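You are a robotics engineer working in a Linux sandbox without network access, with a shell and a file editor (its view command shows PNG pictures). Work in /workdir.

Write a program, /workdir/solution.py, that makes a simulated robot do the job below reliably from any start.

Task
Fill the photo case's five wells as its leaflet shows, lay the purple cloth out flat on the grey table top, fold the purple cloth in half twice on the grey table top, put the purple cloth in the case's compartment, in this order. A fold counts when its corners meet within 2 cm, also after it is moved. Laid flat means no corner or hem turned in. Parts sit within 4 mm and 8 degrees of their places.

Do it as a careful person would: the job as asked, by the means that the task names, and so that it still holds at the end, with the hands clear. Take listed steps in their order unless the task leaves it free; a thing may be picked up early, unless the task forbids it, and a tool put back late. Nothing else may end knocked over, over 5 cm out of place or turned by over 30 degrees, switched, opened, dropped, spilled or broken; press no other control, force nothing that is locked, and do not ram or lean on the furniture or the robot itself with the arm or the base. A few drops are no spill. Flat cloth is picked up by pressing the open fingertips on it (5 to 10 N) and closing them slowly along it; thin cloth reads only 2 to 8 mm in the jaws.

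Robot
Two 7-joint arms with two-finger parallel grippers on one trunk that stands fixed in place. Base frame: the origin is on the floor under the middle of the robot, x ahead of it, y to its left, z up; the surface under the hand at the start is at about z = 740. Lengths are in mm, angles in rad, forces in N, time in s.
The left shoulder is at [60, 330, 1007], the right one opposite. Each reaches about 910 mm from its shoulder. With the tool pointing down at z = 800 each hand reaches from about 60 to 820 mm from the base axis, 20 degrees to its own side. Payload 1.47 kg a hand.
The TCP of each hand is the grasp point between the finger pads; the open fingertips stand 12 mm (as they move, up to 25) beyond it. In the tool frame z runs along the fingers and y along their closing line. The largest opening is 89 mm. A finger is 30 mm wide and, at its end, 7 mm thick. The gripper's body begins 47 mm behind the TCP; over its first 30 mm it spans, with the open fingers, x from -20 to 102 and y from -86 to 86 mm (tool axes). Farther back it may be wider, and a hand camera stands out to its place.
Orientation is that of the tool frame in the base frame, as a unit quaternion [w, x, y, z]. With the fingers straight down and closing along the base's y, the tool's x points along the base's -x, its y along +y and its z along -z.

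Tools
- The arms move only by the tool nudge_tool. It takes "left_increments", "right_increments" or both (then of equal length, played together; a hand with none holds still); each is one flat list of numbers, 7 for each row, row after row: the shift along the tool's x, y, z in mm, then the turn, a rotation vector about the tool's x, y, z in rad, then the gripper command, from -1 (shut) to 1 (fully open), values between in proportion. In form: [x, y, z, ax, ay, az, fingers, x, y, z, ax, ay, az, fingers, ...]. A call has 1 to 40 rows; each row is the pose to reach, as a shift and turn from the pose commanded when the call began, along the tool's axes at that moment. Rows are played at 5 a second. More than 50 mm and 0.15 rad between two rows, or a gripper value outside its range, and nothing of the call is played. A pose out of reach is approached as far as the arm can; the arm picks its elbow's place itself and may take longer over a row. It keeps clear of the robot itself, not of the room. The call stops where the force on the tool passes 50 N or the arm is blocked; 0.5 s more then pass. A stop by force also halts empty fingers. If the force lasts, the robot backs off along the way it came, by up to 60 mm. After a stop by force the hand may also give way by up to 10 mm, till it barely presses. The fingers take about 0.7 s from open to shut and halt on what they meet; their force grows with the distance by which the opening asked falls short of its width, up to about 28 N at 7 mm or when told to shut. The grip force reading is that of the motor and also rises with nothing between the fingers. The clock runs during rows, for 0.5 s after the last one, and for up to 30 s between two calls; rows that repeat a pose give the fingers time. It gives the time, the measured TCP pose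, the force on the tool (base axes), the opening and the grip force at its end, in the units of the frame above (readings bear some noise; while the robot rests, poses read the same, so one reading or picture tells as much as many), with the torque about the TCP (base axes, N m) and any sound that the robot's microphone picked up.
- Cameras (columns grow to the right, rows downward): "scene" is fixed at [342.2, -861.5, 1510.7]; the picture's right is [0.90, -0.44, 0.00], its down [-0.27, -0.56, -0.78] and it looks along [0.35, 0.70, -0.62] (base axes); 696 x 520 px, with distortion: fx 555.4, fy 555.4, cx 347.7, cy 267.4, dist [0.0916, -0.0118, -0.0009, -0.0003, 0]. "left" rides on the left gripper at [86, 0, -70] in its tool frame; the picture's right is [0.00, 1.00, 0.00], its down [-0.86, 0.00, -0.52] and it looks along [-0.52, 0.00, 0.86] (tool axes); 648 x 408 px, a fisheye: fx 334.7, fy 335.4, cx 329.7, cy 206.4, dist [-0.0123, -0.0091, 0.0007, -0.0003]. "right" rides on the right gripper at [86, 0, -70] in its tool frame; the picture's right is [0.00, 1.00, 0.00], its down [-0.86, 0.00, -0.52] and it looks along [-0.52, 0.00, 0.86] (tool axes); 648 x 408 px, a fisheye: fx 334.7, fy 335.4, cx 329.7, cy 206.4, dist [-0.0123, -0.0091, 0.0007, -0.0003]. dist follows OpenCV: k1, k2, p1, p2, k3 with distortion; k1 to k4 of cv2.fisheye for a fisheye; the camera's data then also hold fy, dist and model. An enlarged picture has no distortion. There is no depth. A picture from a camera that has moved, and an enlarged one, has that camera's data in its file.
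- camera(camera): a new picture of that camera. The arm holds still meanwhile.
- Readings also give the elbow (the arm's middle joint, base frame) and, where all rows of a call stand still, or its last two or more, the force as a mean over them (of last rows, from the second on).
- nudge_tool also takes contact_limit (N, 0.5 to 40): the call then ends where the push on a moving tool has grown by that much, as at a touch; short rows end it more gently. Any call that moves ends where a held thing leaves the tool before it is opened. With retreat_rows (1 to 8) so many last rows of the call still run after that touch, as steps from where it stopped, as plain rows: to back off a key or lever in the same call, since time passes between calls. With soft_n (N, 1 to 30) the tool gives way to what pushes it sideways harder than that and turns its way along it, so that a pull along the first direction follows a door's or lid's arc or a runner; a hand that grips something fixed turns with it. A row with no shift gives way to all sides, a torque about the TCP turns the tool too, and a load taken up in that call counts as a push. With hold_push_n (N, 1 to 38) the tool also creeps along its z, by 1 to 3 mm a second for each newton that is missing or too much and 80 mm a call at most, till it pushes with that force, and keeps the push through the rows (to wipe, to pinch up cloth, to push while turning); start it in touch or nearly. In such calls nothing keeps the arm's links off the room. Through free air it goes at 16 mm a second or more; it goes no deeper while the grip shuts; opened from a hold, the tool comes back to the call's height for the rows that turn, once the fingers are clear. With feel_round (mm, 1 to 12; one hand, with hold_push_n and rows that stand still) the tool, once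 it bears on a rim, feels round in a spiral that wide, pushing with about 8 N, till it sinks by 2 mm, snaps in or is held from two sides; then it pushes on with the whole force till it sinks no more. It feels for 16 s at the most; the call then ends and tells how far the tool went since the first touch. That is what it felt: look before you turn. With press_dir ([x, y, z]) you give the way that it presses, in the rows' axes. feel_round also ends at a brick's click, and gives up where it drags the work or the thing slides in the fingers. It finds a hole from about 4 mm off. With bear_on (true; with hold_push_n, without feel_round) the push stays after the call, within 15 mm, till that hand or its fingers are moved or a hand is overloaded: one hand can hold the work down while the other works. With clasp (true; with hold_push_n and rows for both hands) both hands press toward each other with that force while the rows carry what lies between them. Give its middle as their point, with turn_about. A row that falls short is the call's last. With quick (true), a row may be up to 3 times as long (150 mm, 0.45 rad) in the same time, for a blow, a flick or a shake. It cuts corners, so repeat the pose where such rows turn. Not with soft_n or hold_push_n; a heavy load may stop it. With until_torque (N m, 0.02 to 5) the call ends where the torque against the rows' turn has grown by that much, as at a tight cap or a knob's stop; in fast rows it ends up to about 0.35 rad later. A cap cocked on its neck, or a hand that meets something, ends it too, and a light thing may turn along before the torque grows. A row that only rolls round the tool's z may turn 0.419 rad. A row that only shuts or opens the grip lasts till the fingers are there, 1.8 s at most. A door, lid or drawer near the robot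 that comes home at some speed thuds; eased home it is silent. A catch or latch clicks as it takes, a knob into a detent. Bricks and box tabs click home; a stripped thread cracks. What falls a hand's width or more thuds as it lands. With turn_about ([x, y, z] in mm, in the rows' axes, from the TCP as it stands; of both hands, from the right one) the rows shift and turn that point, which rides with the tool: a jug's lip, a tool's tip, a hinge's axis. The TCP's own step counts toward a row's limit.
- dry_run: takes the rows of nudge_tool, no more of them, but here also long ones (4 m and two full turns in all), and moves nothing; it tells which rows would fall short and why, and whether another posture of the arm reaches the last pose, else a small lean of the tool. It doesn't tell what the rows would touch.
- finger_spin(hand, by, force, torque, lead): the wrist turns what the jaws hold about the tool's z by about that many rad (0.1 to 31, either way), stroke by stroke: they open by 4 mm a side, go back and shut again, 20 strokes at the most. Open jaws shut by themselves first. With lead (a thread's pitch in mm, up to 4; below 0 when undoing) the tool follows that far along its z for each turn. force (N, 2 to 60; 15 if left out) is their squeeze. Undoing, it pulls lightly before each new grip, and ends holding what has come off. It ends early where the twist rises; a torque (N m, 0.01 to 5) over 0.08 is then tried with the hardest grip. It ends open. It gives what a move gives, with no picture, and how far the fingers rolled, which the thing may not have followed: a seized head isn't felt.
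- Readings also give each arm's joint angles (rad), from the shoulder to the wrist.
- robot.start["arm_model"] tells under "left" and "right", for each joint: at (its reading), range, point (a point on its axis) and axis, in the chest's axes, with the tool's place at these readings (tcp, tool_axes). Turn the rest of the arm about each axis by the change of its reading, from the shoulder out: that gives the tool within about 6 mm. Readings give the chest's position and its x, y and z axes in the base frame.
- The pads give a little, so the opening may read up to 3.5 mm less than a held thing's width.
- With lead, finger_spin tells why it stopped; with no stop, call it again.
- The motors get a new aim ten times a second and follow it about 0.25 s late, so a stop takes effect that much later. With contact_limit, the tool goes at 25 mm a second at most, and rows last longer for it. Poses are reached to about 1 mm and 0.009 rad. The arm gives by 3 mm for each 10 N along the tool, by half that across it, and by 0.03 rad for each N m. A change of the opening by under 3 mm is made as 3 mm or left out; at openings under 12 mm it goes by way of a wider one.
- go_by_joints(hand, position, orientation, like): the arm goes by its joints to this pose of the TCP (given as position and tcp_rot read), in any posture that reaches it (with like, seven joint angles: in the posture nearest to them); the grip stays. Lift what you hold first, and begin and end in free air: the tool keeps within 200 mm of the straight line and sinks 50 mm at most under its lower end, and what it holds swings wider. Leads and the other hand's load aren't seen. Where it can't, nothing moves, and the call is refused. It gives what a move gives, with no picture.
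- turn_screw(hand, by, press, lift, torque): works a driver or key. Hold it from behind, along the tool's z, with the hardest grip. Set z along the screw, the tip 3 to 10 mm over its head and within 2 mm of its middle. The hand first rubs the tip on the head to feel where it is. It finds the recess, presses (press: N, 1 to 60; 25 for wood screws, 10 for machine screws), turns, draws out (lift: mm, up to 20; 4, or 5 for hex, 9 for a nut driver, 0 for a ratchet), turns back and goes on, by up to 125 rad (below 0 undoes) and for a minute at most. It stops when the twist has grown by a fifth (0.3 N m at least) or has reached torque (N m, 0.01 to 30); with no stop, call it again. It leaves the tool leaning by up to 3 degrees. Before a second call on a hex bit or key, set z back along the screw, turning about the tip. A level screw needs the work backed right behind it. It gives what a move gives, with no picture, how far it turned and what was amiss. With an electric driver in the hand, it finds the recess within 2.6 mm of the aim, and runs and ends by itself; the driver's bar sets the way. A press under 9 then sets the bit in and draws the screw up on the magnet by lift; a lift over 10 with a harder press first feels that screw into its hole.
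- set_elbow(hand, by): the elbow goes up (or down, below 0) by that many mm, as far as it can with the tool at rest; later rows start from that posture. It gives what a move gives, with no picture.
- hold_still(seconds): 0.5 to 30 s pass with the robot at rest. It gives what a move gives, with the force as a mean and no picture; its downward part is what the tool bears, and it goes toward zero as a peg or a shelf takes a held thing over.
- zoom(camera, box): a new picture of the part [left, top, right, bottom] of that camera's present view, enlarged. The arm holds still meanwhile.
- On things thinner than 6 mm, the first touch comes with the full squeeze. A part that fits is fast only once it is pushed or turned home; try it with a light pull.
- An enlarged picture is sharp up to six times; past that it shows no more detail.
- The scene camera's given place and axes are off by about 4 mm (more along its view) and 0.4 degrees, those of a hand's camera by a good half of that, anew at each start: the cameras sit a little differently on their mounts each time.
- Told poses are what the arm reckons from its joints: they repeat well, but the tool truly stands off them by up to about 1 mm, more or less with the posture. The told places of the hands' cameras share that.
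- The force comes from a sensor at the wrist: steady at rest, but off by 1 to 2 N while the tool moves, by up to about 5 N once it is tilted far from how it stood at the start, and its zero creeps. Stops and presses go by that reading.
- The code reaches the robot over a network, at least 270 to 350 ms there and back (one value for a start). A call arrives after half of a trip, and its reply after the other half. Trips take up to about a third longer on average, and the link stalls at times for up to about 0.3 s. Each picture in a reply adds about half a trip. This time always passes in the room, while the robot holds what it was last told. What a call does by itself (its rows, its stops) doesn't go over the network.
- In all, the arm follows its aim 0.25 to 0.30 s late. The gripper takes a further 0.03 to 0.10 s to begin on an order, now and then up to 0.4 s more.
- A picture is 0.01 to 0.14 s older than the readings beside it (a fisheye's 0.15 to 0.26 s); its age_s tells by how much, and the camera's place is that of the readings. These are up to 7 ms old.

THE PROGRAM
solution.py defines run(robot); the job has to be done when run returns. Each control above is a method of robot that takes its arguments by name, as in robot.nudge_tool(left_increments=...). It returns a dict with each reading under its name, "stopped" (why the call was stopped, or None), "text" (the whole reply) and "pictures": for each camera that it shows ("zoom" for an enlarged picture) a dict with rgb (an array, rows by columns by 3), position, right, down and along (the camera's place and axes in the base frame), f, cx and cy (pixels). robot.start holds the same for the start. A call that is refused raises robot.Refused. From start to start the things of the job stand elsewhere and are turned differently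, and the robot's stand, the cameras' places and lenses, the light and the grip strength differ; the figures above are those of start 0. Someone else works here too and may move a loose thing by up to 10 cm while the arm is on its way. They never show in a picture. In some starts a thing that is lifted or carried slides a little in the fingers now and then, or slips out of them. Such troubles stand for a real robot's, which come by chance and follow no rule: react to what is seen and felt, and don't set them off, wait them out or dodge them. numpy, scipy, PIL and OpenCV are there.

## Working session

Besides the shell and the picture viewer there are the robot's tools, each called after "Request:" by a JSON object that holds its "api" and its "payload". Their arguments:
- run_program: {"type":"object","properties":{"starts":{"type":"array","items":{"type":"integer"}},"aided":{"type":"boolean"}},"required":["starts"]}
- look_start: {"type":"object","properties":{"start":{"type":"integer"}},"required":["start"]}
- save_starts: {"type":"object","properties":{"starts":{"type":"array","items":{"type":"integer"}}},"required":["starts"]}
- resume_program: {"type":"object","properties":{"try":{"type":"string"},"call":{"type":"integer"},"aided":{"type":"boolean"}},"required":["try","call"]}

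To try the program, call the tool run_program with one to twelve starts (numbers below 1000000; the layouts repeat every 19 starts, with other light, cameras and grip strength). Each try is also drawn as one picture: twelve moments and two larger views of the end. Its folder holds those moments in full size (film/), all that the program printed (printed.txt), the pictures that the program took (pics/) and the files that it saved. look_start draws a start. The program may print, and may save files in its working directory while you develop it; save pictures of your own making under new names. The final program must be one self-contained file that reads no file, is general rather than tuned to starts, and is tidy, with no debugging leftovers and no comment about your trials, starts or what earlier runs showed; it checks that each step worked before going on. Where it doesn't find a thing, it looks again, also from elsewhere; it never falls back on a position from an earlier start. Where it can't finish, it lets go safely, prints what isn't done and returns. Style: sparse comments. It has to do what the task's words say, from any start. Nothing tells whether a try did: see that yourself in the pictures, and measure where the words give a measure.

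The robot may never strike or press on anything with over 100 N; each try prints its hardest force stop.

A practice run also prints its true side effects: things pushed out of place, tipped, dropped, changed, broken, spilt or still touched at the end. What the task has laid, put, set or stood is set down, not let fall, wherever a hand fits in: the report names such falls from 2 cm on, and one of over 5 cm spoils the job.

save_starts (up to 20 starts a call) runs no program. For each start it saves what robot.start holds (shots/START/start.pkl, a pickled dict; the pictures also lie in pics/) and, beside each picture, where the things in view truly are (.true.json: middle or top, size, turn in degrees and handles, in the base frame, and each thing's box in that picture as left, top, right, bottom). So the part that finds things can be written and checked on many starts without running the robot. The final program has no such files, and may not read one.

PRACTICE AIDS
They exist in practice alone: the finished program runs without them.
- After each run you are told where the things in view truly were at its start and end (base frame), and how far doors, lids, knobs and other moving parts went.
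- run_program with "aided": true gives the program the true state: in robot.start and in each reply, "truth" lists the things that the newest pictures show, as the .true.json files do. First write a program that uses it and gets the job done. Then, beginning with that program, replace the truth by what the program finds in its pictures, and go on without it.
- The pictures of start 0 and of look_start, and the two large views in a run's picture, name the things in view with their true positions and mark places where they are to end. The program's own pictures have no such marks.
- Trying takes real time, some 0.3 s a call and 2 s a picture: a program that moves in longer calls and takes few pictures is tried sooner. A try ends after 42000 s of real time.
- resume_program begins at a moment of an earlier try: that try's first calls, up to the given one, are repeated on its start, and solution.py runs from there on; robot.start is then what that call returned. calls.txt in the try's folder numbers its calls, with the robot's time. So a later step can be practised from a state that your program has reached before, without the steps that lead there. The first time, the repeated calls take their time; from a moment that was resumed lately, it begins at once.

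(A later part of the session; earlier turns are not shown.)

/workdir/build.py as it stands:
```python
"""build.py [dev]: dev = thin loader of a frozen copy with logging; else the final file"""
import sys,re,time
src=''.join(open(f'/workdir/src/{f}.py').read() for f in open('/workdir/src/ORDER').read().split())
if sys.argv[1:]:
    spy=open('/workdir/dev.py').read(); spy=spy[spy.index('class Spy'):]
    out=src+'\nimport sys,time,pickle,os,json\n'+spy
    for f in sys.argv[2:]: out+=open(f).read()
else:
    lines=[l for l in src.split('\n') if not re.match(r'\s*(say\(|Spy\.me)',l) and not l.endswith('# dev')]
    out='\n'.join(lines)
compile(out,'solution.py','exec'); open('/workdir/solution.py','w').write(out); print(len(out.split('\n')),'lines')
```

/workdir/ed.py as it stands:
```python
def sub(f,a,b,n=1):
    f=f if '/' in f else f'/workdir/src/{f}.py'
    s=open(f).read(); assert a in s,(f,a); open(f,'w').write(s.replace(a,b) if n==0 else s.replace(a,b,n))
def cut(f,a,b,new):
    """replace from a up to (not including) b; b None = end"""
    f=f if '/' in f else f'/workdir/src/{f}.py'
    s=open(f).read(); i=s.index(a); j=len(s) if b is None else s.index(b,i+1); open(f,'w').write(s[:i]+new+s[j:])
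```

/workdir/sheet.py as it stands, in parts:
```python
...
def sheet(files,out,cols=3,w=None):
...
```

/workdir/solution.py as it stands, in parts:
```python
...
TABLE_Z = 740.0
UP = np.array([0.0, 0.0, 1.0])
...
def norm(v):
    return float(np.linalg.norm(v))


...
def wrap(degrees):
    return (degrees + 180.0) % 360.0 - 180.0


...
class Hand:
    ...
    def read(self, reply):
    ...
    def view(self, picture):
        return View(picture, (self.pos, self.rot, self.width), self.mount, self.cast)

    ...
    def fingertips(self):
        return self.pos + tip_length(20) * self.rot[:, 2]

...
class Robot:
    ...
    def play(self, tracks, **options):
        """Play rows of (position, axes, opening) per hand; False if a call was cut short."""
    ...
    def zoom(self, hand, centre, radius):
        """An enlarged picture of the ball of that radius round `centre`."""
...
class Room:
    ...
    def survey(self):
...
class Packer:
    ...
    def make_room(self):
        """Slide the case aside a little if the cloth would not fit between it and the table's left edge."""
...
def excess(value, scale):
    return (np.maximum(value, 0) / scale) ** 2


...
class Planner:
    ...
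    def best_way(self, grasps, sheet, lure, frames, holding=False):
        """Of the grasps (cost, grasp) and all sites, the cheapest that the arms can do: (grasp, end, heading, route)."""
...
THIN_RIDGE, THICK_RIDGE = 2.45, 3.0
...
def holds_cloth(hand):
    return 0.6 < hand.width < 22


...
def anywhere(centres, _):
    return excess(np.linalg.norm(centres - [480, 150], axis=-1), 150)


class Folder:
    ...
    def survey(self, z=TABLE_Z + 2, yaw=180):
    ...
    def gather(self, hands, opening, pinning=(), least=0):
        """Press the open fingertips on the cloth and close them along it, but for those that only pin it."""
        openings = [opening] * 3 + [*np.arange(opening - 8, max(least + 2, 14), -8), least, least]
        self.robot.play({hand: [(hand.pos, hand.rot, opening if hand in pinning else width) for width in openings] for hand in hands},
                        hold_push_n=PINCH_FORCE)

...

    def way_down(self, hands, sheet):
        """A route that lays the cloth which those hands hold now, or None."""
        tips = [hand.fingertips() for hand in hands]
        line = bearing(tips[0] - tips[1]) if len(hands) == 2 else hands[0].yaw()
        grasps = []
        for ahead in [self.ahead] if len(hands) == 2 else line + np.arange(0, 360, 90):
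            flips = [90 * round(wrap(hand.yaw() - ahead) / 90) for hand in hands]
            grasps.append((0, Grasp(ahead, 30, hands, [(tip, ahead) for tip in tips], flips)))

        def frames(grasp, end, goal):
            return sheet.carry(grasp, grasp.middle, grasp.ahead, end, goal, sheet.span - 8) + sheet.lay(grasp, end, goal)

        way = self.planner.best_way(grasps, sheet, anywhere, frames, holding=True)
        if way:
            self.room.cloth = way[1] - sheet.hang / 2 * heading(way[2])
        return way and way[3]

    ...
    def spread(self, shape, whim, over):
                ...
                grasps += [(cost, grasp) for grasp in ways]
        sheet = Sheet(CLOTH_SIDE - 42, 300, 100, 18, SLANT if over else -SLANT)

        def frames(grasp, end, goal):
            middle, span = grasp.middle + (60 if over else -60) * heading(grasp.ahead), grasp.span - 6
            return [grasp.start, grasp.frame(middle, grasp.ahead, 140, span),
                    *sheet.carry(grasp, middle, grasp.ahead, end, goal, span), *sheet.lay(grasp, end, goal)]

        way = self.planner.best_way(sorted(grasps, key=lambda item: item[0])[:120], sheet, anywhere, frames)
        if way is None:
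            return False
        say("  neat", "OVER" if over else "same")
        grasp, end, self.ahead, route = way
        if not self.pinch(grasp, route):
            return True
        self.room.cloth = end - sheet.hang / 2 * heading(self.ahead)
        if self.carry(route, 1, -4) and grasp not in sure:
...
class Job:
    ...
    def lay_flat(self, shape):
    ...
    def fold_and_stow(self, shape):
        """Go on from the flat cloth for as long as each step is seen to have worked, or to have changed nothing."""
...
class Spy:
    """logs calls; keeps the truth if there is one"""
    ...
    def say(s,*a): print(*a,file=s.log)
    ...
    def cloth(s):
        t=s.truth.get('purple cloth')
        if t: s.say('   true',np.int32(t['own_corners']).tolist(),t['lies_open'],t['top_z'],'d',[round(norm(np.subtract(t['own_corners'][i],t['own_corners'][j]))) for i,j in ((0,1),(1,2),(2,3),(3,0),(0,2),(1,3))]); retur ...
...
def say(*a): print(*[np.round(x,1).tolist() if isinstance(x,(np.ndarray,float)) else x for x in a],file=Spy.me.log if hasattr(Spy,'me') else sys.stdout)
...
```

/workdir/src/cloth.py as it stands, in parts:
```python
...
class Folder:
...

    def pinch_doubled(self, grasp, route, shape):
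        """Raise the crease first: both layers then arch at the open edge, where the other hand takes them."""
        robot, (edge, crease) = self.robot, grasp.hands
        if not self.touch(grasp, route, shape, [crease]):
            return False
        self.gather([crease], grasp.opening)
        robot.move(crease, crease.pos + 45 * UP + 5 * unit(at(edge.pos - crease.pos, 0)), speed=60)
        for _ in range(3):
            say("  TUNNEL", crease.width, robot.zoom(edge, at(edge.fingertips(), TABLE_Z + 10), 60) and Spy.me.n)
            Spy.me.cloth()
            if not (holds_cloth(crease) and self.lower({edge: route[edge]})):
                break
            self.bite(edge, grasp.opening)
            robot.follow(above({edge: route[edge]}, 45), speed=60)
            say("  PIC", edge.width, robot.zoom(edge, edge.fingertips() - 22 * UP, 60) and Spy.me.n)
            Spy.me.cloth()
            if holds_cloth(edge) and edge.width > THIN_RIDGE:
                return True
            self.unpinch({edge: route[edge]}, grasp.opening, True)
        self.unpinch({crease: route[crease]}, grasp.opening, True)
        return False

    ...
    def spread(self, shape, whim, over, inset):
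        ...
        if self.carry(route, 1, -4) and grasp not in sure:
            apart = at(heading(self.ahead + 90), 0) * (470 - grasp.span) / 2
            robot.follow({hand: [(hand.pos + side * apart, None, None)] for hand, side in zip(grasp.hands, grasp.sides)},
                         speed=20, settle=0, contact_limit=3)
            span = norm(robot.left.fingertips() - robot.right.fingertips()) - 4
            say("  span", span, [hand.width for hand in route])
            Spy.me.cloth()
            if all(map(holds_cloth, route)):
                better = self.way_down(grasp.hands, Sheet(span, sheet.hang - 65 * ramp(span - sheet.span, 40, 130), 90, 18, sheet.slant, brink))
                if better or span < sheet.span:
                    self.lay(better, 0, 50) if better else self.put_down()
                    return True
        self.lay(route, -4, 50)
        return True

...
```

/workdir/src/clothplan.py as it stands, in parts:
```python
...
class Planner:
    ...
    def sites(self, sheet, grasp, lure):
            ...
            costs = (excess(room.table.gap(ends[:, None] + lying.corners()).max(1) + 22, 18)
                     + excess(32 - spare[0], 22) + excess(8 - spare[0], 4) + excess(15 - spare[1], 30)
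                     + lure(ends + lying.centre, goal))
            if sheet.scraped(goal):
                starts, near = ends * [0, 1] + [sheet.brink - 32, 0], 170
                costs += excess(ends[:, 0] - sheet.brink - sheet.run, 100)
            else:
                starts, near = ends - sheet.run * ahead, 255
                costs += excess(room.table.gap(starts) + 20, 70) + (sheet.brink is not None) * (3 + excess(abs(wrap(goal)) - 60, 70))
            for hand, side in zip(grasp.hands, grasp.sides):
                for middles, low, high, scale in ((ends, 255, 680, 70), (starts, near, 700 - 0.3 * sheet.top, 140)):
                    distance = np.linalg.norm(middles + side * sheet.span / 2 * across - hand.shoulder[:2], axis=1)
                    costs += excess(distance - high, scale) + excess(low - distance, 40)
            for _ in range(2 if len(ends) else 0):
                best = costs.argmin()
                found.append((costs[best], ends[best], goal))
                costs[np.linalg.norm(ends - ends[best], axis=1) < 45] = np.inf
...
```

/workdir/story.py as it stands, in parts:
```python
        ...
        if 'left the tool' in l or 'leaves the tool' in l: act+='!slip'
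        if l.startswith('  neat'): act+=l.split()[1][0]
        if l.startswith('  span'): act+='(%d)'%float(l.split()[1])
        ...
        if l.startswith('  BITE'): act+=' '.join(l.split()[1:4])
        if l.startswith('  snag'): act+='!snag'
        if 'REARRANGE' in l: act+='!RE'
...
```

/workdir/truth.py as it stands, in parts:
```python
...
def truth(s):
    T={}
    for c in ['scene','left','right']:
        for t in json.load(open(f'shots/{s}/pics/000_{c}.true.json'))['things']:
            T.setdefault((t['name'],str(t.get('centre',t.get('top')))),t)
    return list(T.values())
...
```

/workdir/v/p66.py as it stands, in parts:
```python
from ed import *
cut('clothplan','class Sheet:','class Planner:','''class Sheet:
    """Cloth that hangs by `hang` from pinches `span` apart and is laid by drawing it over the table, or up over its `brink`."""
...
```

```bash
cd /workdir && cat > v/p67.py <<'EOF'
from ed import *
sub('clothplan',''' + (sheet.brink is not None) * (3 + excess(abs(wrap(goal)) - 60, 70))''','')
sub('cloth','def way_down(self, hands, sheet):','def way_down(self, hands, sheet, lure=anywhere):')
sub('cloth','self.planner.best_way(grasps, sheet, anywhere, frames, holding=True)','self.planner.best_way(grasps, sheet, lure, frames, holding=True)')
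sub('cloth','''        def frames(grasp, end, goal):
            middle, span = grasp.middle + (60''','''        def lure(centres, goal):
            return anywhere(centres, goal) + (goal != 0) * (5 + 3 * whim + excess(abs(wrap(goal)) - 60, 70))

        def frames(grasp, end, goal):
            middle, span = grasp.middle + (60''')
sub('cloth','[:120], sheet, anywhere, frames)','[:120], sheet, lure, frames)')
sub('cloth','sheet.slant, brink))','sheet.slant, brink), lure)')
sub('cloth','''            say("  PIC", edge.width, robot.zoom(edge, edge.fingertips() - 22 * UP, 60) and Spy.me.n)
            Spy.me.cloth()
            if holds_cloth(edge) and edge.width > THIN_RIDGE:
''','''            if self.holds_both(edge):
''')
sub('cloth','''    def pinch_doubled(''','''    def holds_both(self, hand):
        return holds_cloth(hand) and hand.width > THIN_RIDGE

    def pinch_doubled(''')
EOF
PYTHONPATH=. python3 v/p67.py && cat > v/x_ta.py <<'EOF'
Spy.cap=72*60
def _bite(self,hand,opening):
    b=self.robot; rise=self.chance.choice([9,14]); z0=hand.pos[2]
    self.gather([hand],opening,16); w=hand.width; z=hand.pos[2]
    b.play({hand:[(hand.pos+rise*min(row/2,1)*UP,hand.rot,16*(row<4)) for row in range(1,8)]})
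    say('  BITE',rise,w,hand.width,hand.pos[2]-z)
Folder.bite=_bite
def _both(self,hand):
    x=Spy.me; self.robot.zoom(hand,hand.fingertips()-22*UP,60); C=x.cloth()
    D=sorted(norm(C[i]-C[(i+1)%4]) for i in range(4)); ok=D[3]-D[2]<17 and holds_cloth(hand) and hand.width>2.2
    say('  PIC',x.n,hand.width,round(D[3]-D[2]),ok)
    return ok
Folder.holds_both=_both
_survey0=Folder.survey
def _survey(self,z=TABLE_Z+2,yaw=180):
    s=_survey0(self,z,yaw); x=Spy.me; C=np.array(x.truth['purple cloth']['own_corners'])
    hand=self.robot.left if norm(self.robot.left.pos-s.view.tool[0])<1 else self.robot.right
    if z>TABLE_Z+3 and s.share<0.6:
        done=[]
        for c in C:
            if all(norm(c-d)>60 for d in done): done.append(c); self.robot.zoom(hand,c,60)
    return s
Folder.survey=_survey
def _work(self):
    x=Spy.me; f=self.folder; f.chance=np.random.default_rng(x.no)
    self.room.survey(); self.done=1; self.packer.make_room()
    s=f.survey()
    while 1:
        s=self.fold_and_stow(self.lay_flat(s))
        if self.done==5: say('SUCCESS')
        say('PHASE again')
Job.work=_work
EOF
python3 - <<'EOF'
s=open('/workdir/story.py').read()
s=s.replace("act+=l.split()[1][0]","act+=l.split()[1][0]+l.split()[2]+'°'")
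s=s.replace("        if l.startswith('  snag')","        if l.startswith('  PIC'): act+='<'+' '.join(l.split()[1:])+'>'\n        if l.startswith('  snag')")
open('/workdir/story.py','w').write(s)
EOF
python3 build.py dev v/x_ta.py && python3 -c "import ast;ast.parse(open('solution.py').read())" && timeout 200 python3 fake.py 4 2>&1 | cut -c1-150
```

```text
2266 lines
== layout 4 comp [ 576. -157.] -3 brink 201 left 450
  true [[479.0, 178.0], [426.0, 287.0]]
  way 9.6 [('r', [458.0, 165.0], 104), ('l', [451.0, 284.0], -76)] 3 -> [590.0, 260.0] 0 [[0, 0, 0, 10, 10, 8, 20], [0, 10, 10, 0, 20, 8, 24]]
  neat same 0
  way 8.3 [('l', [289.0, 409.0], 270), ('r', [289.0, 111.0], 270)] -180 -> [380.0, 380.0] 105 [[0, 0, 0, 0, 0, 10, 10, 2, 20, 40], [0, 0, 0, 0, 0, 0, 
  neat same 105
  way 7.6 [('l', [524.0, 420.0], 195), ('r', [235.0, 343.0], 195)] -255 -> [380.0, 380.0] 105 [[0, 0, 10, 10, 2, 20, 40], [0, 0, 0, 0, 2, 20, 40]]
  neat same 105
  diagonals 468.4 490.8
  diagonals 468.3 490.9
  way 1.9 [('r', [457.0, 92.0], -75), ('l', [380.0, 379.0], -255)] -165 -> [365.0, 160.0] 180 [[0, 0, 0, 0, 2, 20, 40], [0, 0, 0, 0, 2, 8, 34]]
  way 3.9 [('l', [495.0, 160.0], -180), ('r', [371.0, 160.0], -180)] -90 -> [515.0, 60.0] 285 [[20, 20, 20, 20, 17, 19, 19], [0, 10, 10, 10, 11, 24, 4
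  stow 0.2 right -75 [[520.0, 41.0, 767.0], [597.0, -90.0, 828.0], [571.0, -244.0, 781.0]] [40, 40, 40, 40, 40, 40, 40, 40, 40, 40, 40]
  32.9s
```

Request:
{"api": "run_program", "payload": {"starts": [123,124,125,127,129,130,132,133,134,136,137,138], "aided": true}}

```text
start 123: the program ran to its end; ended at 1275 s after 434 calls; force stops 0; side effects: none; picture: runs/055_start123/film.png
truly, at the start (base frame, mm): orange photo case middle [425.0, -301.0, 753.0], turned -75.0 degrees; puck light middle [523.0, -525.0, 765.0], turned -90.0 degrees; macro lens middle [279.0, -502.0, 768.0], turned -112.0 degrees; ball head middle [337.0, -525.0, 777.0], turned -90.0 degrees; putty pot middle [449.0, -525.0, 767.0], turned -90.0 degrees; lens spray middle [352.0, -456.0, 751.0], turned 137.0 degrees; purple cloth middle [388.0, 1.0, 760.0], its own corners [[395.0, 116.0, 741.0], [452.0, -10.0, 741.0], [312.0, -42.0, 741.0], [317.0, -39.0, 741.0]], 23% lying open; grey table top top [599.0, -160.0, 740.0], turned 90.0 degrees; case's compartment top [479.0, -286.0, 745.0], turned -75.0 degrees; narrow plywood board middle [405.0, -525.0, 744.0], turned -90.0 degrees; cross coupler middle [545.0, -685.0, 753.0], turned -45.0 degrees; nylon spacer middle [640.0, -680.0, 758.0], turned -90.0 degrees; nylon spacer middle [640.0, -710.0, 758.0], turned -90.0 degrees; teal gear motor middle [545.0, -786.0, 758.0], turned -90.0 degrees; pin rack middle [640.0, -725.0, 747.0], turned -90.0 degrees; brass thumb nut middle [640.0, -740.0, 754.0], turned -90.0 degrees
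truly, at the end (base frame, mm): orange photo case middle [425.0, -301.0, 753.0], turned -75.0 degrees; puck light middle [523.0, -525.0, 765.0], turned -90.0 degrees; macro lens middle [279.0, -502.0, 768.0], turned -112.0 degrees; ball head middle [337.0, -525.0, 777.0], turned -90.0 degrees; putty pot middle [449.0, -525.0, 767.0], turned -90.0 degrees; lens spray middle [352.0, -456.0, 751.0], turned 137.0 degrees; purple cloth middle [463.0, 134.0, 746.0], its own corners [[261.0, 147.0, 749.0], [492.0, 39.0, 741.0], [695.0, 188.0, 741.0], [453.0, 154.0, 741.0]], 46% lying open; grey table top top [599.0, -160.0, 740.0], turned 90.0 degrees; case's compartment top [479.0, -286.0, 745.0], turned -75.0 degrees; narrow plywood board middle [405.0, -525.0, 744.0], turned -90.0 degrees; cross coupler middle [545.0, -685.0, 753.0], turned -45.0 degrees
Stopped: CAP. Not done: fill the wells.

start 124: the program ran to its end; ended at 1284 s after 420 calls; force stops 0; side effects: none; picture: runs/055_start124/film.png
truly, at the start (base frame, mm): orange photo case middle [591.0, -153.0, 753.0], turned 4.0 degrees; puck light middle [573.0, -442.0, 765.0], turned -121.0 degrees; macro lens middle [329.0, -397.0, 768.0], turned -96.0 degrees; ball head middle [392.0, -403.0, 777.0], turned -96.0 degrees; putty pot middle [504.0, -414.0, 767.0], turned -96.0 degrees; lens spray middle [447.0, -409.0, 780.0], turned -96.0 degrees; purple cloth middle [421.0, -7.0, 762.0], its own corners [[401.0, 100.0, 741.0], [488.0, 17.0, 741.0], [364.0, -54.0, 741.0], [450.0, -75.0, 767.0]], 20% lying open; grey table top top [649.0, -60.0, 740.0], turned 90.0 degrees; case's compartment top [588.0, -97.0, 745.0], turned 4.0 degrees; narrow plywood board middle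 [460.0, -410.0, 744.0], turned -96.0 degrees
truly, at the end (base frame, mm): orange photo case middle [591.0, -153.0, 753.0], turned 4.0 degrees; puck light middle [573.0, -442.0, 765.0], turned -121.0 degrees; macro lens middle [329.0, -397.0, 768.0], turned -96.0 degrees; ball head middle [392.0, -403.0, 777.0], turned -96.0 degrees; putty pot middle [504.0, -414.0, 767.0], turned -96.0 degrees; lens spray middle [447.0, -409.0, 780.0], turned -96.0 degrees; purple cloth middle [487.0, 137.0, 751.0], its own corners [[397.0, 110.0, 755.0], [352.0, 54.0, 741.0], [394.0, 225.0, 742.0], [704.0, 147.0, 758.0]], 35% lying open; grey table top top [649.0, -60.0, 740.0], turned 90.0 degrees; case's compartment top [588.0, -97.0, 745.0], turned 4.0 degrees; narrow plywood board middle [460.0, -410.0, 744.0], turned -96.0 degrees; cross coupler middle [595.0, -585.0, 753.0], turned -45.0 degrees; teal gear motor middle [595.0, -686.0, 758.0], turned -90.0 degrees; nylon spacer middle [690.0, -580.0, 758.0], turned -90.0 degrees
Stopped: CAP. Not done: lay the cloth flat, fold the cloth, fold the cloth again, put the cloth in the compartment.

start 125: the program ran to its end; ended at 1188 s after 414 calls; force stops 0; side effects: none; picture: runs/055_start125/film.png
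truly, at the start (base frame, mm): orange photo case middle [492.0, -174.0, 753.0], turned -68.0 degrees; puck light middle [579.0, -443.0, 765.0], turned -8.0 degrees; macro lens middle [327.0, -437.0, 768.0], turned -85.0 degrees; ball head middle [391.0, -431.0, 777.0], turned -85.0 degrees; putty pot middle [503.0, -420.0, 767.0], turned -85.0 degrees; lens spray middle [449.0, -354.0, 751.0], turned -175.0 degrees; purple cloth middle [435.0, 158.0, 758.0], its own corners [[469.0, 264.0, 741.0], [489.0, 133.0, 741.0], [365.0, 131.0, 757.0], [344.0, 148.0, 741.0]], 25% lying open; grey table top top [649.0, -60.0, 740.0], turned 90.0 degrees; case's compartment top [544.0, -153.0, 745.0], turned -68.0 degrees; narrow plywood board middle [459.0, -425.0, 744.0], turned -85.0 degrees
truly, at the end (base frame, mm): orange photo case middle [492.0, -174.0, 753.0], turned -68.0 degrees; puck light middle [579.0, -443.0, 765.0], turned -8.0 degrees; macro lens middle [327.0, -437.0, 768.0], turned -85.0 degrees; ball head middle [391.0, -431.0, 777.0], turned -85.0 degrees; putty pot middle [503.0, -420.0, 767.0], turned -85.0 degrees; lens spray middle [449.0, -354.0, 751.0], turned -175.0 degrees; purple cloth middle [602.0, 152.0, 755.0], its own corners [[520.0, 205.0, 741.0], [511.0, 213.0, 743.0], [519.0, 192.0, 741.0], [539.0, 250.0, 758.0]], 22% lying open; grey table top top [649.0, -60.0, 740.0], turned 90.0 degrees; case's compartment top [544.0, -153.0, 745.0], turned -68.0 degrees; narrow plywood board middle [459.0, -425.0, 744.0], turned -85.0 degrees; cross coupler middle [595.0, -585.0, 753.0], turned -45.0 degrees; teal gear motor middle [595.0, -686.0, 758.0], turned -90.0 degrees; nylon spacer middle [690.0, -580.0, 758.0], turned -90.0 degrees
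Stopped: CAP. Not done: fold the cloth again, put the cloth in the compartment.

start 127: the program ran to its end; ended at 1319 s after 468 calls; force stops 0; side effects: none; picture: runs/055_start127/film.png
truly, at the start (base frame, mm): orange photo case middle [437.0, -180.0, 753.0], turned -95.0 degrees; puck light middle [522.0, -393.0, 765.0], turned -111.0 degrees; macro lens middle [273.0, -375.0, 768.0], turned -90.0 degrees; ball head middle [337.0, -375.0, 777.0], turned -90.0 degrees; putty pot middle [448.0, -403.0, 767.0], turned -139.0 degrees; lens spray middle [362.0, -307.0, 762.0], turned -140.0 degrees; purple cloth middle [389.0, 92.0, 757.0], its own corners [[389.0, 211.0, 741.0], [443.0, 95.0, 741.0], [311.0, -6.0, 789.0], [334.0, 15.0, 753.0]], 22% lying open; grey table top top [599.0, -10.0, 740.0], turned 90.0 degrees; case's compartment top [493.0, -184.0, 745.0], turned -95.0 degrees; narrow plywood board middle [405.0, -375.0, 744.0], turned -90.0 degrees; cross coupler middle [545.0, -535.0, 753.0], turned -45.0 degrees
truly, at the end (base frame, mm): orange photo case middle [437.0, -180.0, 753.0], turned -95.0 degrees; puck light middle [522.0, -393.0, 765.0], turned -111.0 degrees; macro lens middle [273.0, -375.0, 768.0], turned -90.0 degrees; ball head middle [337.0, -375.0, 777.0], turned -90.0 degrees; putty pot middle [448.0, -403.0, 767.0], turned -139.0 degrees; lens spray middle [362.0, -307.0, 762.0], turned -140.0 degrees; purple cloth middle [421.0, 118.0, 753.0], its own corners [[224.0, 117.0, 741.0], [416.0, 85.0, 741.0], [556.0, 135.0, 750.0], [351.0, 194.0, 756.0]], 30% lying open; grey table top top [599.0, -10.0, 740.0], turned 90.0 degrees; case's compartment top [493.0, -184.0, 745.0], turned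 -95.0 degrees; narrow plywood board middle [405.0, -375.0, 744.0], turned -90.0 degrees; cross coupler middle [545.0, -535.0, 753.0], turned -45.0 degrees; teal gear motor middle [545.0, -636.0, 758.0], turned -90.0 degrees; nylon spacer middle [640.0, -530.0, 758.0], turned -90.0 degrees; nylon spacer middle [640.0, -560.0, 758.0], turned -90.0 degrees; brass thumb nut middle [640.0, -590.0, 754.0], turned -90.0 degrees; pin rack middle [640.0, -575.0, 747.0], turned -90.0 degrees
Stopped: CAP. Not done: lay the cloth flat, fold the cloth, fold the cloth again, put the cloth in the compartment.

start 129: the program ran to its end; ended at 1255 s after 430 calls; force stops 0; side effects: none; picture: runs/055_start129/film.png
truly, at the start (base frame, mm): orange photo case middle [464.0, -128.0, 753.0], turned 73.0 degrees; puck light middle [508.0, -393.0, 765.0], turned 83.0 degrees; macro lens middle [275.0, -355.0, 768.0], turned -94.0 degrees; ball head middle [339.0, -359.0, 777.0], turned -94.0 degrees; putty pot middle [435.0, -331.0, 767.0], turned 94.0 degrees; lens spray middle [400.0, -385.0, 780.0], turned -83.0 degrees; purple cloth middle [334.0, 171.0, 757.0], its own corners [[360.0, 288.0, 741.0], [392.0, 157.0, 740.0], [214.0, 107.0, 767.0], [235.0, 119.0, 741.0]], 27% lying open; grey table top top [599.0, -10.0, 740.0], turned 90.0 degrees; case's compartment top [411.0, -112.0, 745.0], turned 73.0 degrees; narrow plywood board middle [406.0, -364.0, 744.0], turned -94.0 degrees
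truly, at the end (base frame, mm): orange photo case middle [464.0, -128.0, 753.0], turned 73.0 degrees; puck light middle [508.0, -393.0, 765.0], turned 83.0 degrees; macro lens middle [275.0, -355.0, 768.0], turned -94.0 degrees; ball head middle [339.0, -359.0, 777.0], turned -94.0 degrees; putty pot middle [435.0, -331.0, 767.0], turned 94.0 degrees; lens spray middle [400.0, -385.0, 780.0], turned -83.0 degrees; purple cloth middle [538.0, 162.0, 754.0], its own corners [[393.0, 166.0, 763.0], [613.0, 100.0, 749.0], [653.0, 52.0, 746.0], [513.0, 195.0, 741.0]], 24% lying open; grey table top top [599.0, -10.0, 740.0], turned 90.0 degrees; case's compartment top [411.0, -112.0, 745.0], turned 73.0 degrees; narrow plywood board middle [406.0, -364.0, 744.0], turned -94.0 degrees; cross coupler middle [545.0, -535.0, 753.0], turned -45.0 degrees; teal gear motor middle [545.0, -636.0, 758.0], turned -90.0 degrees; nylon spacer middle [640.0, -530.0, 758.0], turned -90.0 degrees; nylon spacer middle [640.0, -560.0, 758.0], turned -90.0 degrees; brass thumb nut middle [640.0, -590.0, 754.0], turned -90.0 degrees; pin rack middle [640.0, -575.0, 747.0], turned -90.0 degrees
Stopped: CAP. Not done: lay the cloth flat, fold the cloth, fold the cloth again, put the cloth in the compartment.

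start 130: the program ran to its end; ended at 1350 s after 469 calls; force stops 0; side effects: none; picture: runs/055_start130/film.png
truly, at the start (base frame, mm): orange photo case middle [555.0, -127.0, 753.0], turned -6.0 degrees; puck light middle [572.0, -394.0, 765.0], turned -95.0 degrees; macro lens middle [323.0, -372.0, 768.0], turned -95.0 degrees; ball head middle [379.0, -342.0, 777.0], turned -60.0 degrees; putty pot middle [498.0, -388.0, 767.0], turned -95.0 degrees; lens spray middle [432.0, -392.0, 780.0], turned -73.0 degrees; purple cloth middle [402.0, 188.0, 758.0], its own corners [[429.0, 295.0, 741.0], [469.0, 169.0, 742.0], [283.0, 91.0, 741.0], [383.0, 119.0, 768.0]], 21% lying open; grey table top top [649.0, -10.0, 740.0], turned 90.0 degrees; case's compartment top [561.0, -72.0, 745.0], turned -6.0 degrees; narrow plywood board middle [455.0, -384.0, 744.0], turned -95.0 degrees
truly, at the end (base frame, mm): orange photo case middle [555.0, -127.0, 753.0], turned -6.0 degrees; puck light middle [572.0, -394.0, 765.0], turned -95.0 degrees; macro lens middle [323.0, -372.0, 768.0], turned -95.0 degrees; ball head middle [379.0, -342.0, 777.0], turned -60.0 degrees; putty pot middle [498.0, -388.0, 767.0], turned -95.0 degrees; lens spray middle [432.0, -392.0, 780.0], turned -73.0 degrees; purple cloth middle [486.0, 128.0, 747.0], its own corners [[302.0, 19.0, 748.0], [411.0, 244.0, 751.0], [625.0, 242.0, 745.0], [385.0, 211.0, 743.0]], 42% lying open; grey table top top [649.0, -10.0, 740.0], turned 90.0 degrees; case's compartment top [561.0, -72.0, 745.0], turned -6.0 degrees; narrow plywood board middle [455.0, -384.0, 744.0], turned -95.0 degrees; cross coupler middle [595.0, -535.0, 753.0], turned -45.0 degrees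; teal gear motor middle [595.0, -636.0, 758.0], turned -90.0 degrees; nylon spacer middle [690.0, -530.0, 758.0], turned -90.0 degrees; nylon spacer middle [690.0, -560.0, 758.0], turned -90.0 degrees
Stopped: CAP. Not done: fill the wells.

start 132: the program ran to its end; ended at 1329 s after 460 calls; force stops 0; side effects: none; picture: runs/055_start132/film.png
truly, at the start (base frame, mm): orange photo case middle [560.0, -205.0, 753.0], turned -80.0 degrees; puck light middle [673.0, -425.0, 765.0], turned -90.0 degrees; macro lens middle [423.0, -425.0, 768.0], turned -90.0 degrees; ball head middle [503.0, -445.0, 777.0], turned -176.0 degrees; putty pot middle [599.0, -436.0, 767.0], turned -134.0 degrees; lens spray middle [525.0, -399.0, 780.0], turned -179.0 degrees; purple cloth middle [487.0, 62.0, 758.0], its own corners [[499.0, 198.0, 741.0], [534.0, 68.0, 741.0], [380.0, 5.0, 761.0], [390.0, 9.0, 741.0]], 23% lying open; grey table top top [749.0, -60.0, 740.0], turned 90.0 degrees; case's compartment top [616.0, -196.0, 745.0], turned -80.0 degrees; narrow plywood board middle [555.0, -425.0, 744.0], turned -90.0 degrees; cross coupler middle [695.0, -585.0, 753.0], turned -45.0 degrees; nylon spacer middle [790.0, -580.0, 758.0], turned -90.0 degrees; nylon spacer middle [790.0, -610.0, 758.0], turned -90.0 degrees
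truly, at the end (base frame, mm): orange photo case middle [560.0, -205.0, 753.0], turned -80.0 degrees; puck light middle [673.0, -425.0, 765.0], turned -90.0 degrees; macro lens middle [423.0, -425.0, 768.0], turned -90.0 degrees; ball head middle [503.0, -445.0, 777.0], turned -176.0 degrees; putty pot middle [599.0, -436.0, 767.0], turned -134.0 degrees; lens spray middle [525.0, -399.0, 780.0], turned -179.0 degrees; purple cloth middle [550.0, 120.0, 742.0], its own corners [[711.0, 296.0, 755.0], [375.0, 279.0, 751.0], [392.0, -56.0, 741.0], [707.0, -28.0, 741.0]], 94% lying open; grey table top top [749.0, -60.0, 740.0], turned 90.0 degrees; case's compartment top [616.0, -196.0, 745.0], turned -80.0 degrees; narrow plywood board middle [555.0, -425.0, 744.0], turned -90.0 degrees
Stopped: CAP. Not done: lay the cloth flat, fold the cloth, fold the cloth again, put the cloth in the compartment.

start 133: the program ran to its end; ended at 1105 s after 397 calls; force stops 0; side effects: none; picture: runs/055_start133/film.png
truly, at the start (base frame, mm): orange photo case middle [561.0, -133.0, 753.0], turned -84.0 degrees; puck light middle [625.0, -392.0, 765.0], turned -102.0 degrees; macro lens middle [380.0, -341.0, 768.0], turned -102.0 degrees; ball head middle [435.0, -373.0, 777.0], turned 132.0 degrees; putty pot middle [562.0, -387.0, 767.0], turned -48.0 degrees; lens spray middle [497.0, -365.0, 780.0], turned -102.0 degrees; purple cloth middle [423.0, 136.0, 759.0], its own corners [[456.0, 253.0, 741.0], [487.0, 131.0, 741.0], [344.0, 104.0, 741.0], [334.0, 107.0, 741.0]], 25% lying open; grey table top top [699.0, -10.0, 740.0], turned 90.0 degrees; case's compartment top [617.0, -127.0, 745.0], turned -84.0 degrees; narrow plywood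 board middle [510.0, -368.0, 744.0], turned -102.0 degrees
truly, at the end (base frame, mm): orange photo case middle [561.0, -133.0, 753.0], turned -84.0 degrees; puck light middle [625.0, -392.0, 765.0], turned -102.0 degrees; macro lens middle [380.0, -341.0, 768.0], turned -102.0 degrees; ball head middle [435.0, -373.0, 777.0], turned 132.0 degrees; putty pot middle [562.0, -387.0, 767.0], turned -48.0 degrees; lens spray middle [497.0, -365.0, 780.0], turned -102.0 degrees; purple cloth middle [620.0, 120.0, 753.0], its own corners [[520.0, 97.0, 742.0], [524.0, 119.0, 744.0], [512.0, 162.0, 742.0], [524.0, 98.0, 750.0]], 18% lying open; grey table top top [699.0, -10.0, 740.0], turned 90.0 degrees; case's compartment top [617.0, -127.0, 745.0], turned -84.0 degrees; narrow plywood board middle [510.0, -368.0, 744.0], turned -102.0 degrees; cross coupler middle [645.0, -535.0, 753.0], turned -45.0 degrees; teal gear motor middle [645.0, -636.0, 758.0], turned -90.0 degrees
Stopped: CAP. Not done: fold the cloth again, put the cloth in the compartment.

start 134: the program ran to its end; ended at 1329 s after 472 calls; force stops 0; side effects: none; picture: runs/055_start134/film.png
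truly, at the start (base frame, mm): orange photo case middle [572.0, -289.0, 753.0], turned -99.0 degrees; puck light middle [625.0, -537.0, 765.0], turned -96.0 degrees; macro lens middle [376.0, -512.0, 768.0], turned -96.0 degrees; ball head middle [439.0, -518.0, 777.0], turned -96.0 degrees; putty pot middle [551.0, -530.0, 767.0], turned -96.0 degrees; lens spray middle [494.0, -524.0, 780.0], turned -96.0 degrees; purple cloth middle [436.0, -91.0, 761.0], its own corners [[423.0, 28.0, 741.0], [506.0, -63.0, 741.0], [377.0, -218.0, 740.0], [378.0, -183.0, 752.0]], 22% lying open; grey table top top [699.0, -160.0, 740.0], turned 90.0 degrees; case's compartment top [627.0, -297.0, 745.0], turned -99.0 degrees; narrow plywood board middle [507.0, -525.0, 744.0], turned -96.0 degrees
truly, at the end (base frame, mm): orange photo case middle [572.0, -289.0, 753.0], turned -99.0 degrees; puck light middle [625.0, -537.0, 765.0], turned -96.0 degrees; macro lens middle [376.0, -512.0, 768.0], turned -96.0 degrees; ball head middle [439.0, -518.0, 777.0], turned -96.0 degrees; putty pot middle [551.0, -530.0, 767.0], turned -96.0 degrees; lens spray middle [494.0, -524.0, 780.0], turned -96.0 degrees; purple cloth middle [593.0, 170.0, 751.0], its own corners [[614.0, 58.0, 749.0], [451.0, 252.0, 741.0], [507.0, 116.0, 753.0], [740.0, 93.0, 750.0]], 33% lying open; grey table top top [699.0, -160.0, 740.0], turned 90.0 degrees; case's compartment top [627.0, -297.0, 745.0], turned -99.0 degrees; narrow plywood board middle [507.0, -525.0, 744.0], turned -96.0 degrees
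Stopped: CAP. Not done: lay the cloth flat, fold the cloth, fold the cloth again, put the cloth in the compartment.

start 136: the program ran to its end; ended at 1104 s after 359 calls; force stops 0; side effects: none; picture: runs/055_start136/film.png
truly, at the start (base frame, mm): orange photo case middle [478.0, -64.0, 753.0], turned -26.0 degrees; puck light middle [455.0, -406.0, 765.0], turned -51.0 degrees; macro lens middle [288.0, -347.0, 768.0], turned 82.0 degrees; ball head middle [282.0, -410.0, 777.0], turned 7.0 degrees; putty pot middle [458.0, -302.0, 756.0], turned 6.0 degrees; lens spray middle [357.0, -366.0, 780.0], turned -177.0 degrees; purple cloth middle [359.0, 141.0, 759.0], its own corners [[376.0, 259.0, 741.0], [438.0, 158.0, 741.0], [296.0, 77.0, 762.0], [389.0, 100.0, 791.0]], 22% lying open; grey table top top [599.0, -10.0, 740.0], turned 90.0 degrees; case's compartment top [503.0, -13.0, 745.0], turned -26.0 degrees; photo kit leaflet middle [831.0, -189.0, 873.0], turned -84.0 degrees; narrow plywood board middle [405.0, -375.0, 744.0], turned -90.0 degrees; nylon spacer middle [640.0, -530.0, 758.0], turned -90.0 degrees; cross coupler middle [545.0, -535.0, 753.0], turned -45.0 degrees; roller post middle [715.0, -508.0, 760.0], turned -90.0 degrees; nylon spacer middle [640.0, -560.0, 758.0], turned -90.0 degrees; roller post middle [715.0, -556.0, 760.0], turned -90.0 degrees
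truly, at the end (base frame, mm): orange photo case middle [481.0, -103.0, 753.0], turned -7.0 degrees; puck light middle [455.0, -406.0, 765.0], turned -51.0 degrees; macro lens middle [288.0, -347.0, 768.0], turned 82.0 degrees; ball head middle [282.0, -410.0, 777.0], turned 7.0 degrees; putty pot middle [458.0, -302.0, 756.0], turned 6.0 degrees; lens spray middle [357.0, -366.0, 780.0], turned -177.0 degrees; purple cloth middle [636.0, 150.0, 758.0], its own corners [[514.0, 74.0, 750.0], [575.0, 142.0, 741.0], [578.0, 140.0, 741.0], [618.0, 233.0, 749.0]], 16% lying open; grey table top top [599.0, -10.0, 740.0], turned 90.0 degrees; case's compartment top [488.0, -47.0, 745.0], turned -7.0 degrees; narrow plywood board middle [405.0, -375.0, 744.0], turned -90.0 degrees; cross coupler middle [545.0, -535.0, 753.0], turned -45.0 degrees; teal gear motor middle [545.0, -636.0, 758.0], turned -90.0 degrees; nylon spacer middle [640.0, -530.0, 758.0], turned -90.0 degrees; nylon spacer middle [640.0, -560.0, 758.0], turned -90.0 degrees; brass thumb nut middle [640.0, -590.0, 754.0], turned -90.0 degrees; pin rack middle [640.0, -575.0, 747.0], turned -90.0 degrees
Stopped: CAP. Not done: fill the wells.

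start 137: the program ran to its end; ended at 1334 s after 455 calls; force stops 0; side effects: none; picture: runs/055_start137/film.png
truly, at the start (base frame, mm): orange photo case middle [520.0, -154.0, 753.0], turned -93.0 degrees; puck light middle [528.0, -390.0, 765.0], turned -93.0 degrees; macro lens middle [278.0, -377.0, 768.0], turned -93.0 degrees; ball head middle [342.0, -380.0, 777.0], turned -93.0 degrees; putty pot middle [454.0, -386.0, 767.0], turned -93.0 degrees; lens spray middle [378.0, -309.0, 751.0], turned 177.0 degrees; purple cloth middle [398.0, 168.0, 758.0], its own corners [[426.0, 287.0, 741.0], [479.0, 178.0, 741.0], [343.0, 120.0, 761.0], [383.0, 94.0, 757.0]], 23% lying open; grey table top top [599.0, -10.0, 740.0], turned 90.0 degrees; case's compartment top [576.0, -157.0, 745.0], turned -93.0 degrees; narrow plywood board middle [410.0, -384.0, 744.0], turned -93.0 degrees; cross coupler middle [545.0, -535.0, 753.0], turned -45.0 degrees; nylon spacer middle [640.0, -530.0, 758.0], turned -90.0 degrees; photo kit leaflet middle [844.0, -202.0, 873.0], turned -88.0 degrees; roller post middle [715.0, -508.0, 760.0], turned -90.0 degrees; nylon spacer middle [640.0, -560.0, 758.0], turned -90.0 degrees; pin rack middle [640.0, -575.0, 747.0], turned -90.0 degrees
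truly, at the end (base frame, mm): orange photo case middle [520.0, -154.0, 753.0], turned -93.0 degrees; puck light middle [528.0, -390.0, 765.0], turned -93.0 degrees; macro lens middle [278.0, -377.0, 768.0], turned -93.0 degrees; ball head middle [342.0, -380.0, 777.0], turned -93.0 degrees; putty pot middle [454.0, -386.0, 767.0], turned -93.0 degrees; lens spray middle [378.0, -309.0, 751.0], turned 177.0 degrees; purple cloth middle [393.0, 125.0, 750.0], its own corners [[411.0, 249.0, 741.0], [503.0, 164.0, 741.0], [481.0, 187.0, 741.0], [411.0, 163.0, 778.0]], 30% lying open; grey table top top [599.0, -10.0, 740.0], turned 90.0 degrees; case's compartment top [576.0, -157.0, 745.0], turned -93.0 degrees; narrow plywood board middle [410.0, -384.0, 744.0], turned -93.0 degrees; cross coupler middle [545.0, -535.0, 753.0], turned -45.0 degrees; teal gear motor middle [545.0, -636.0, 758.0], turned -90.0 degrees; nylon spacer middle [640.0, -530.0, 758.0], turned -90.0 degrees; nylon spacer middle [640.0, -560.0, 758.0], turned -90.0 degrees; brass thumb nut middle [640.0, -590.0, 754.0], turned -90.0 degrees; pin rack middle [640.0, -575.0, 747.0], turned -90.0 degrees
Stopped: CAP. Not done: fill the wells.

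start 138: the program ran to its end; ended at 1355 s after 432 calls; force stops 0; side effects: none; picture: runs/055_start138/film.png
truly, at the start (base frame, mm): orange photo case middle [382.0, -108.0, 753.0], turned 10.0 degrees; puck light middle [524.0, -384.0, 765.0], turned -105.0 degrees; macro lens middle [278.0, -398.0, 768.0], turned -89.0 degrees; ball head middle [353.0, -347.0, 777.0], turned 7.0 degrees; putty pot middle [453.0, -371.0, 767.0], turned -89.0 degrees; lens spray middle [396.0, -372.0, 780.0], turned -89.0 degrees; purple cloth middle [376.0, 159.0, 761.0], its own corners [[392.0, 261.0, 741.0], [427.0, 128.0, 741.0], [279.0, 91.0, 769.0], [278.0, 98.0, 741.0]], 24% lying open; grey table top top [599.0, -10.0, 740.0], turned 90.0 degrees; case's compartment top [372.0, -53.0, 745.0], turned 10.0 degrees; narrow plywood board middle [409.0, -372.0, 744.0], turned -89.0 degrees
truly, at the end (base frame, mm): orange photo case middle [380.0, -108.0, 753.0], turned 11.0 degrees; puck light middle [524.0, -384.0, 765.0], turned -105.0 degrees; macro lens middle [278.0, -398.0, 768.0], turned -89.0 degrees; ball head middle [353.0, -347.0, 777.0], turned 7.0 degrees; putty pot middle [453.0, -371.0, 767.0], turned -89.0 degrees; lens spray middle [396.0, -372.0, 780.0], turned -89.0 degrees; purple cloth middle [563.0, 136.0, 750.0], its own corners [[535.0, 104.0, 744.0], [393.0, 222.0, 750.0], [643.0, 16.0, 749.0], [633.0, 78.0, 758.0]], 38% lying open; grey table top top [599.0, -10.0, 740.0], turned 90.0 degrees; case's compartment top [369.0, -53.0, 745.0], turned 11.0 degrees; narrow plywood board middle [409.0, -372.0, 744.0], turned -89.0 degrees; cross coupler middle [545.0, -535.0, 753.0], turned -45.0 degrees; teal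 gear motor middle [545.0, -636.0, 758.0], turned -90.0 degrees; nylon spacer middle [640.0, -530.0, 758.0], turned -90.0 degrees; nylon spacer middle [640.0, -560.0, 758.0], turned -90.0 degrees; brass thumb nut middle [640.0, -590.0, 754.0], turned -90.0 degrees; pin rack middle [640.0, -575.0, 747.0], turned -90.0 degrees
Stopped: CAP. Not done: fill the wells.
```

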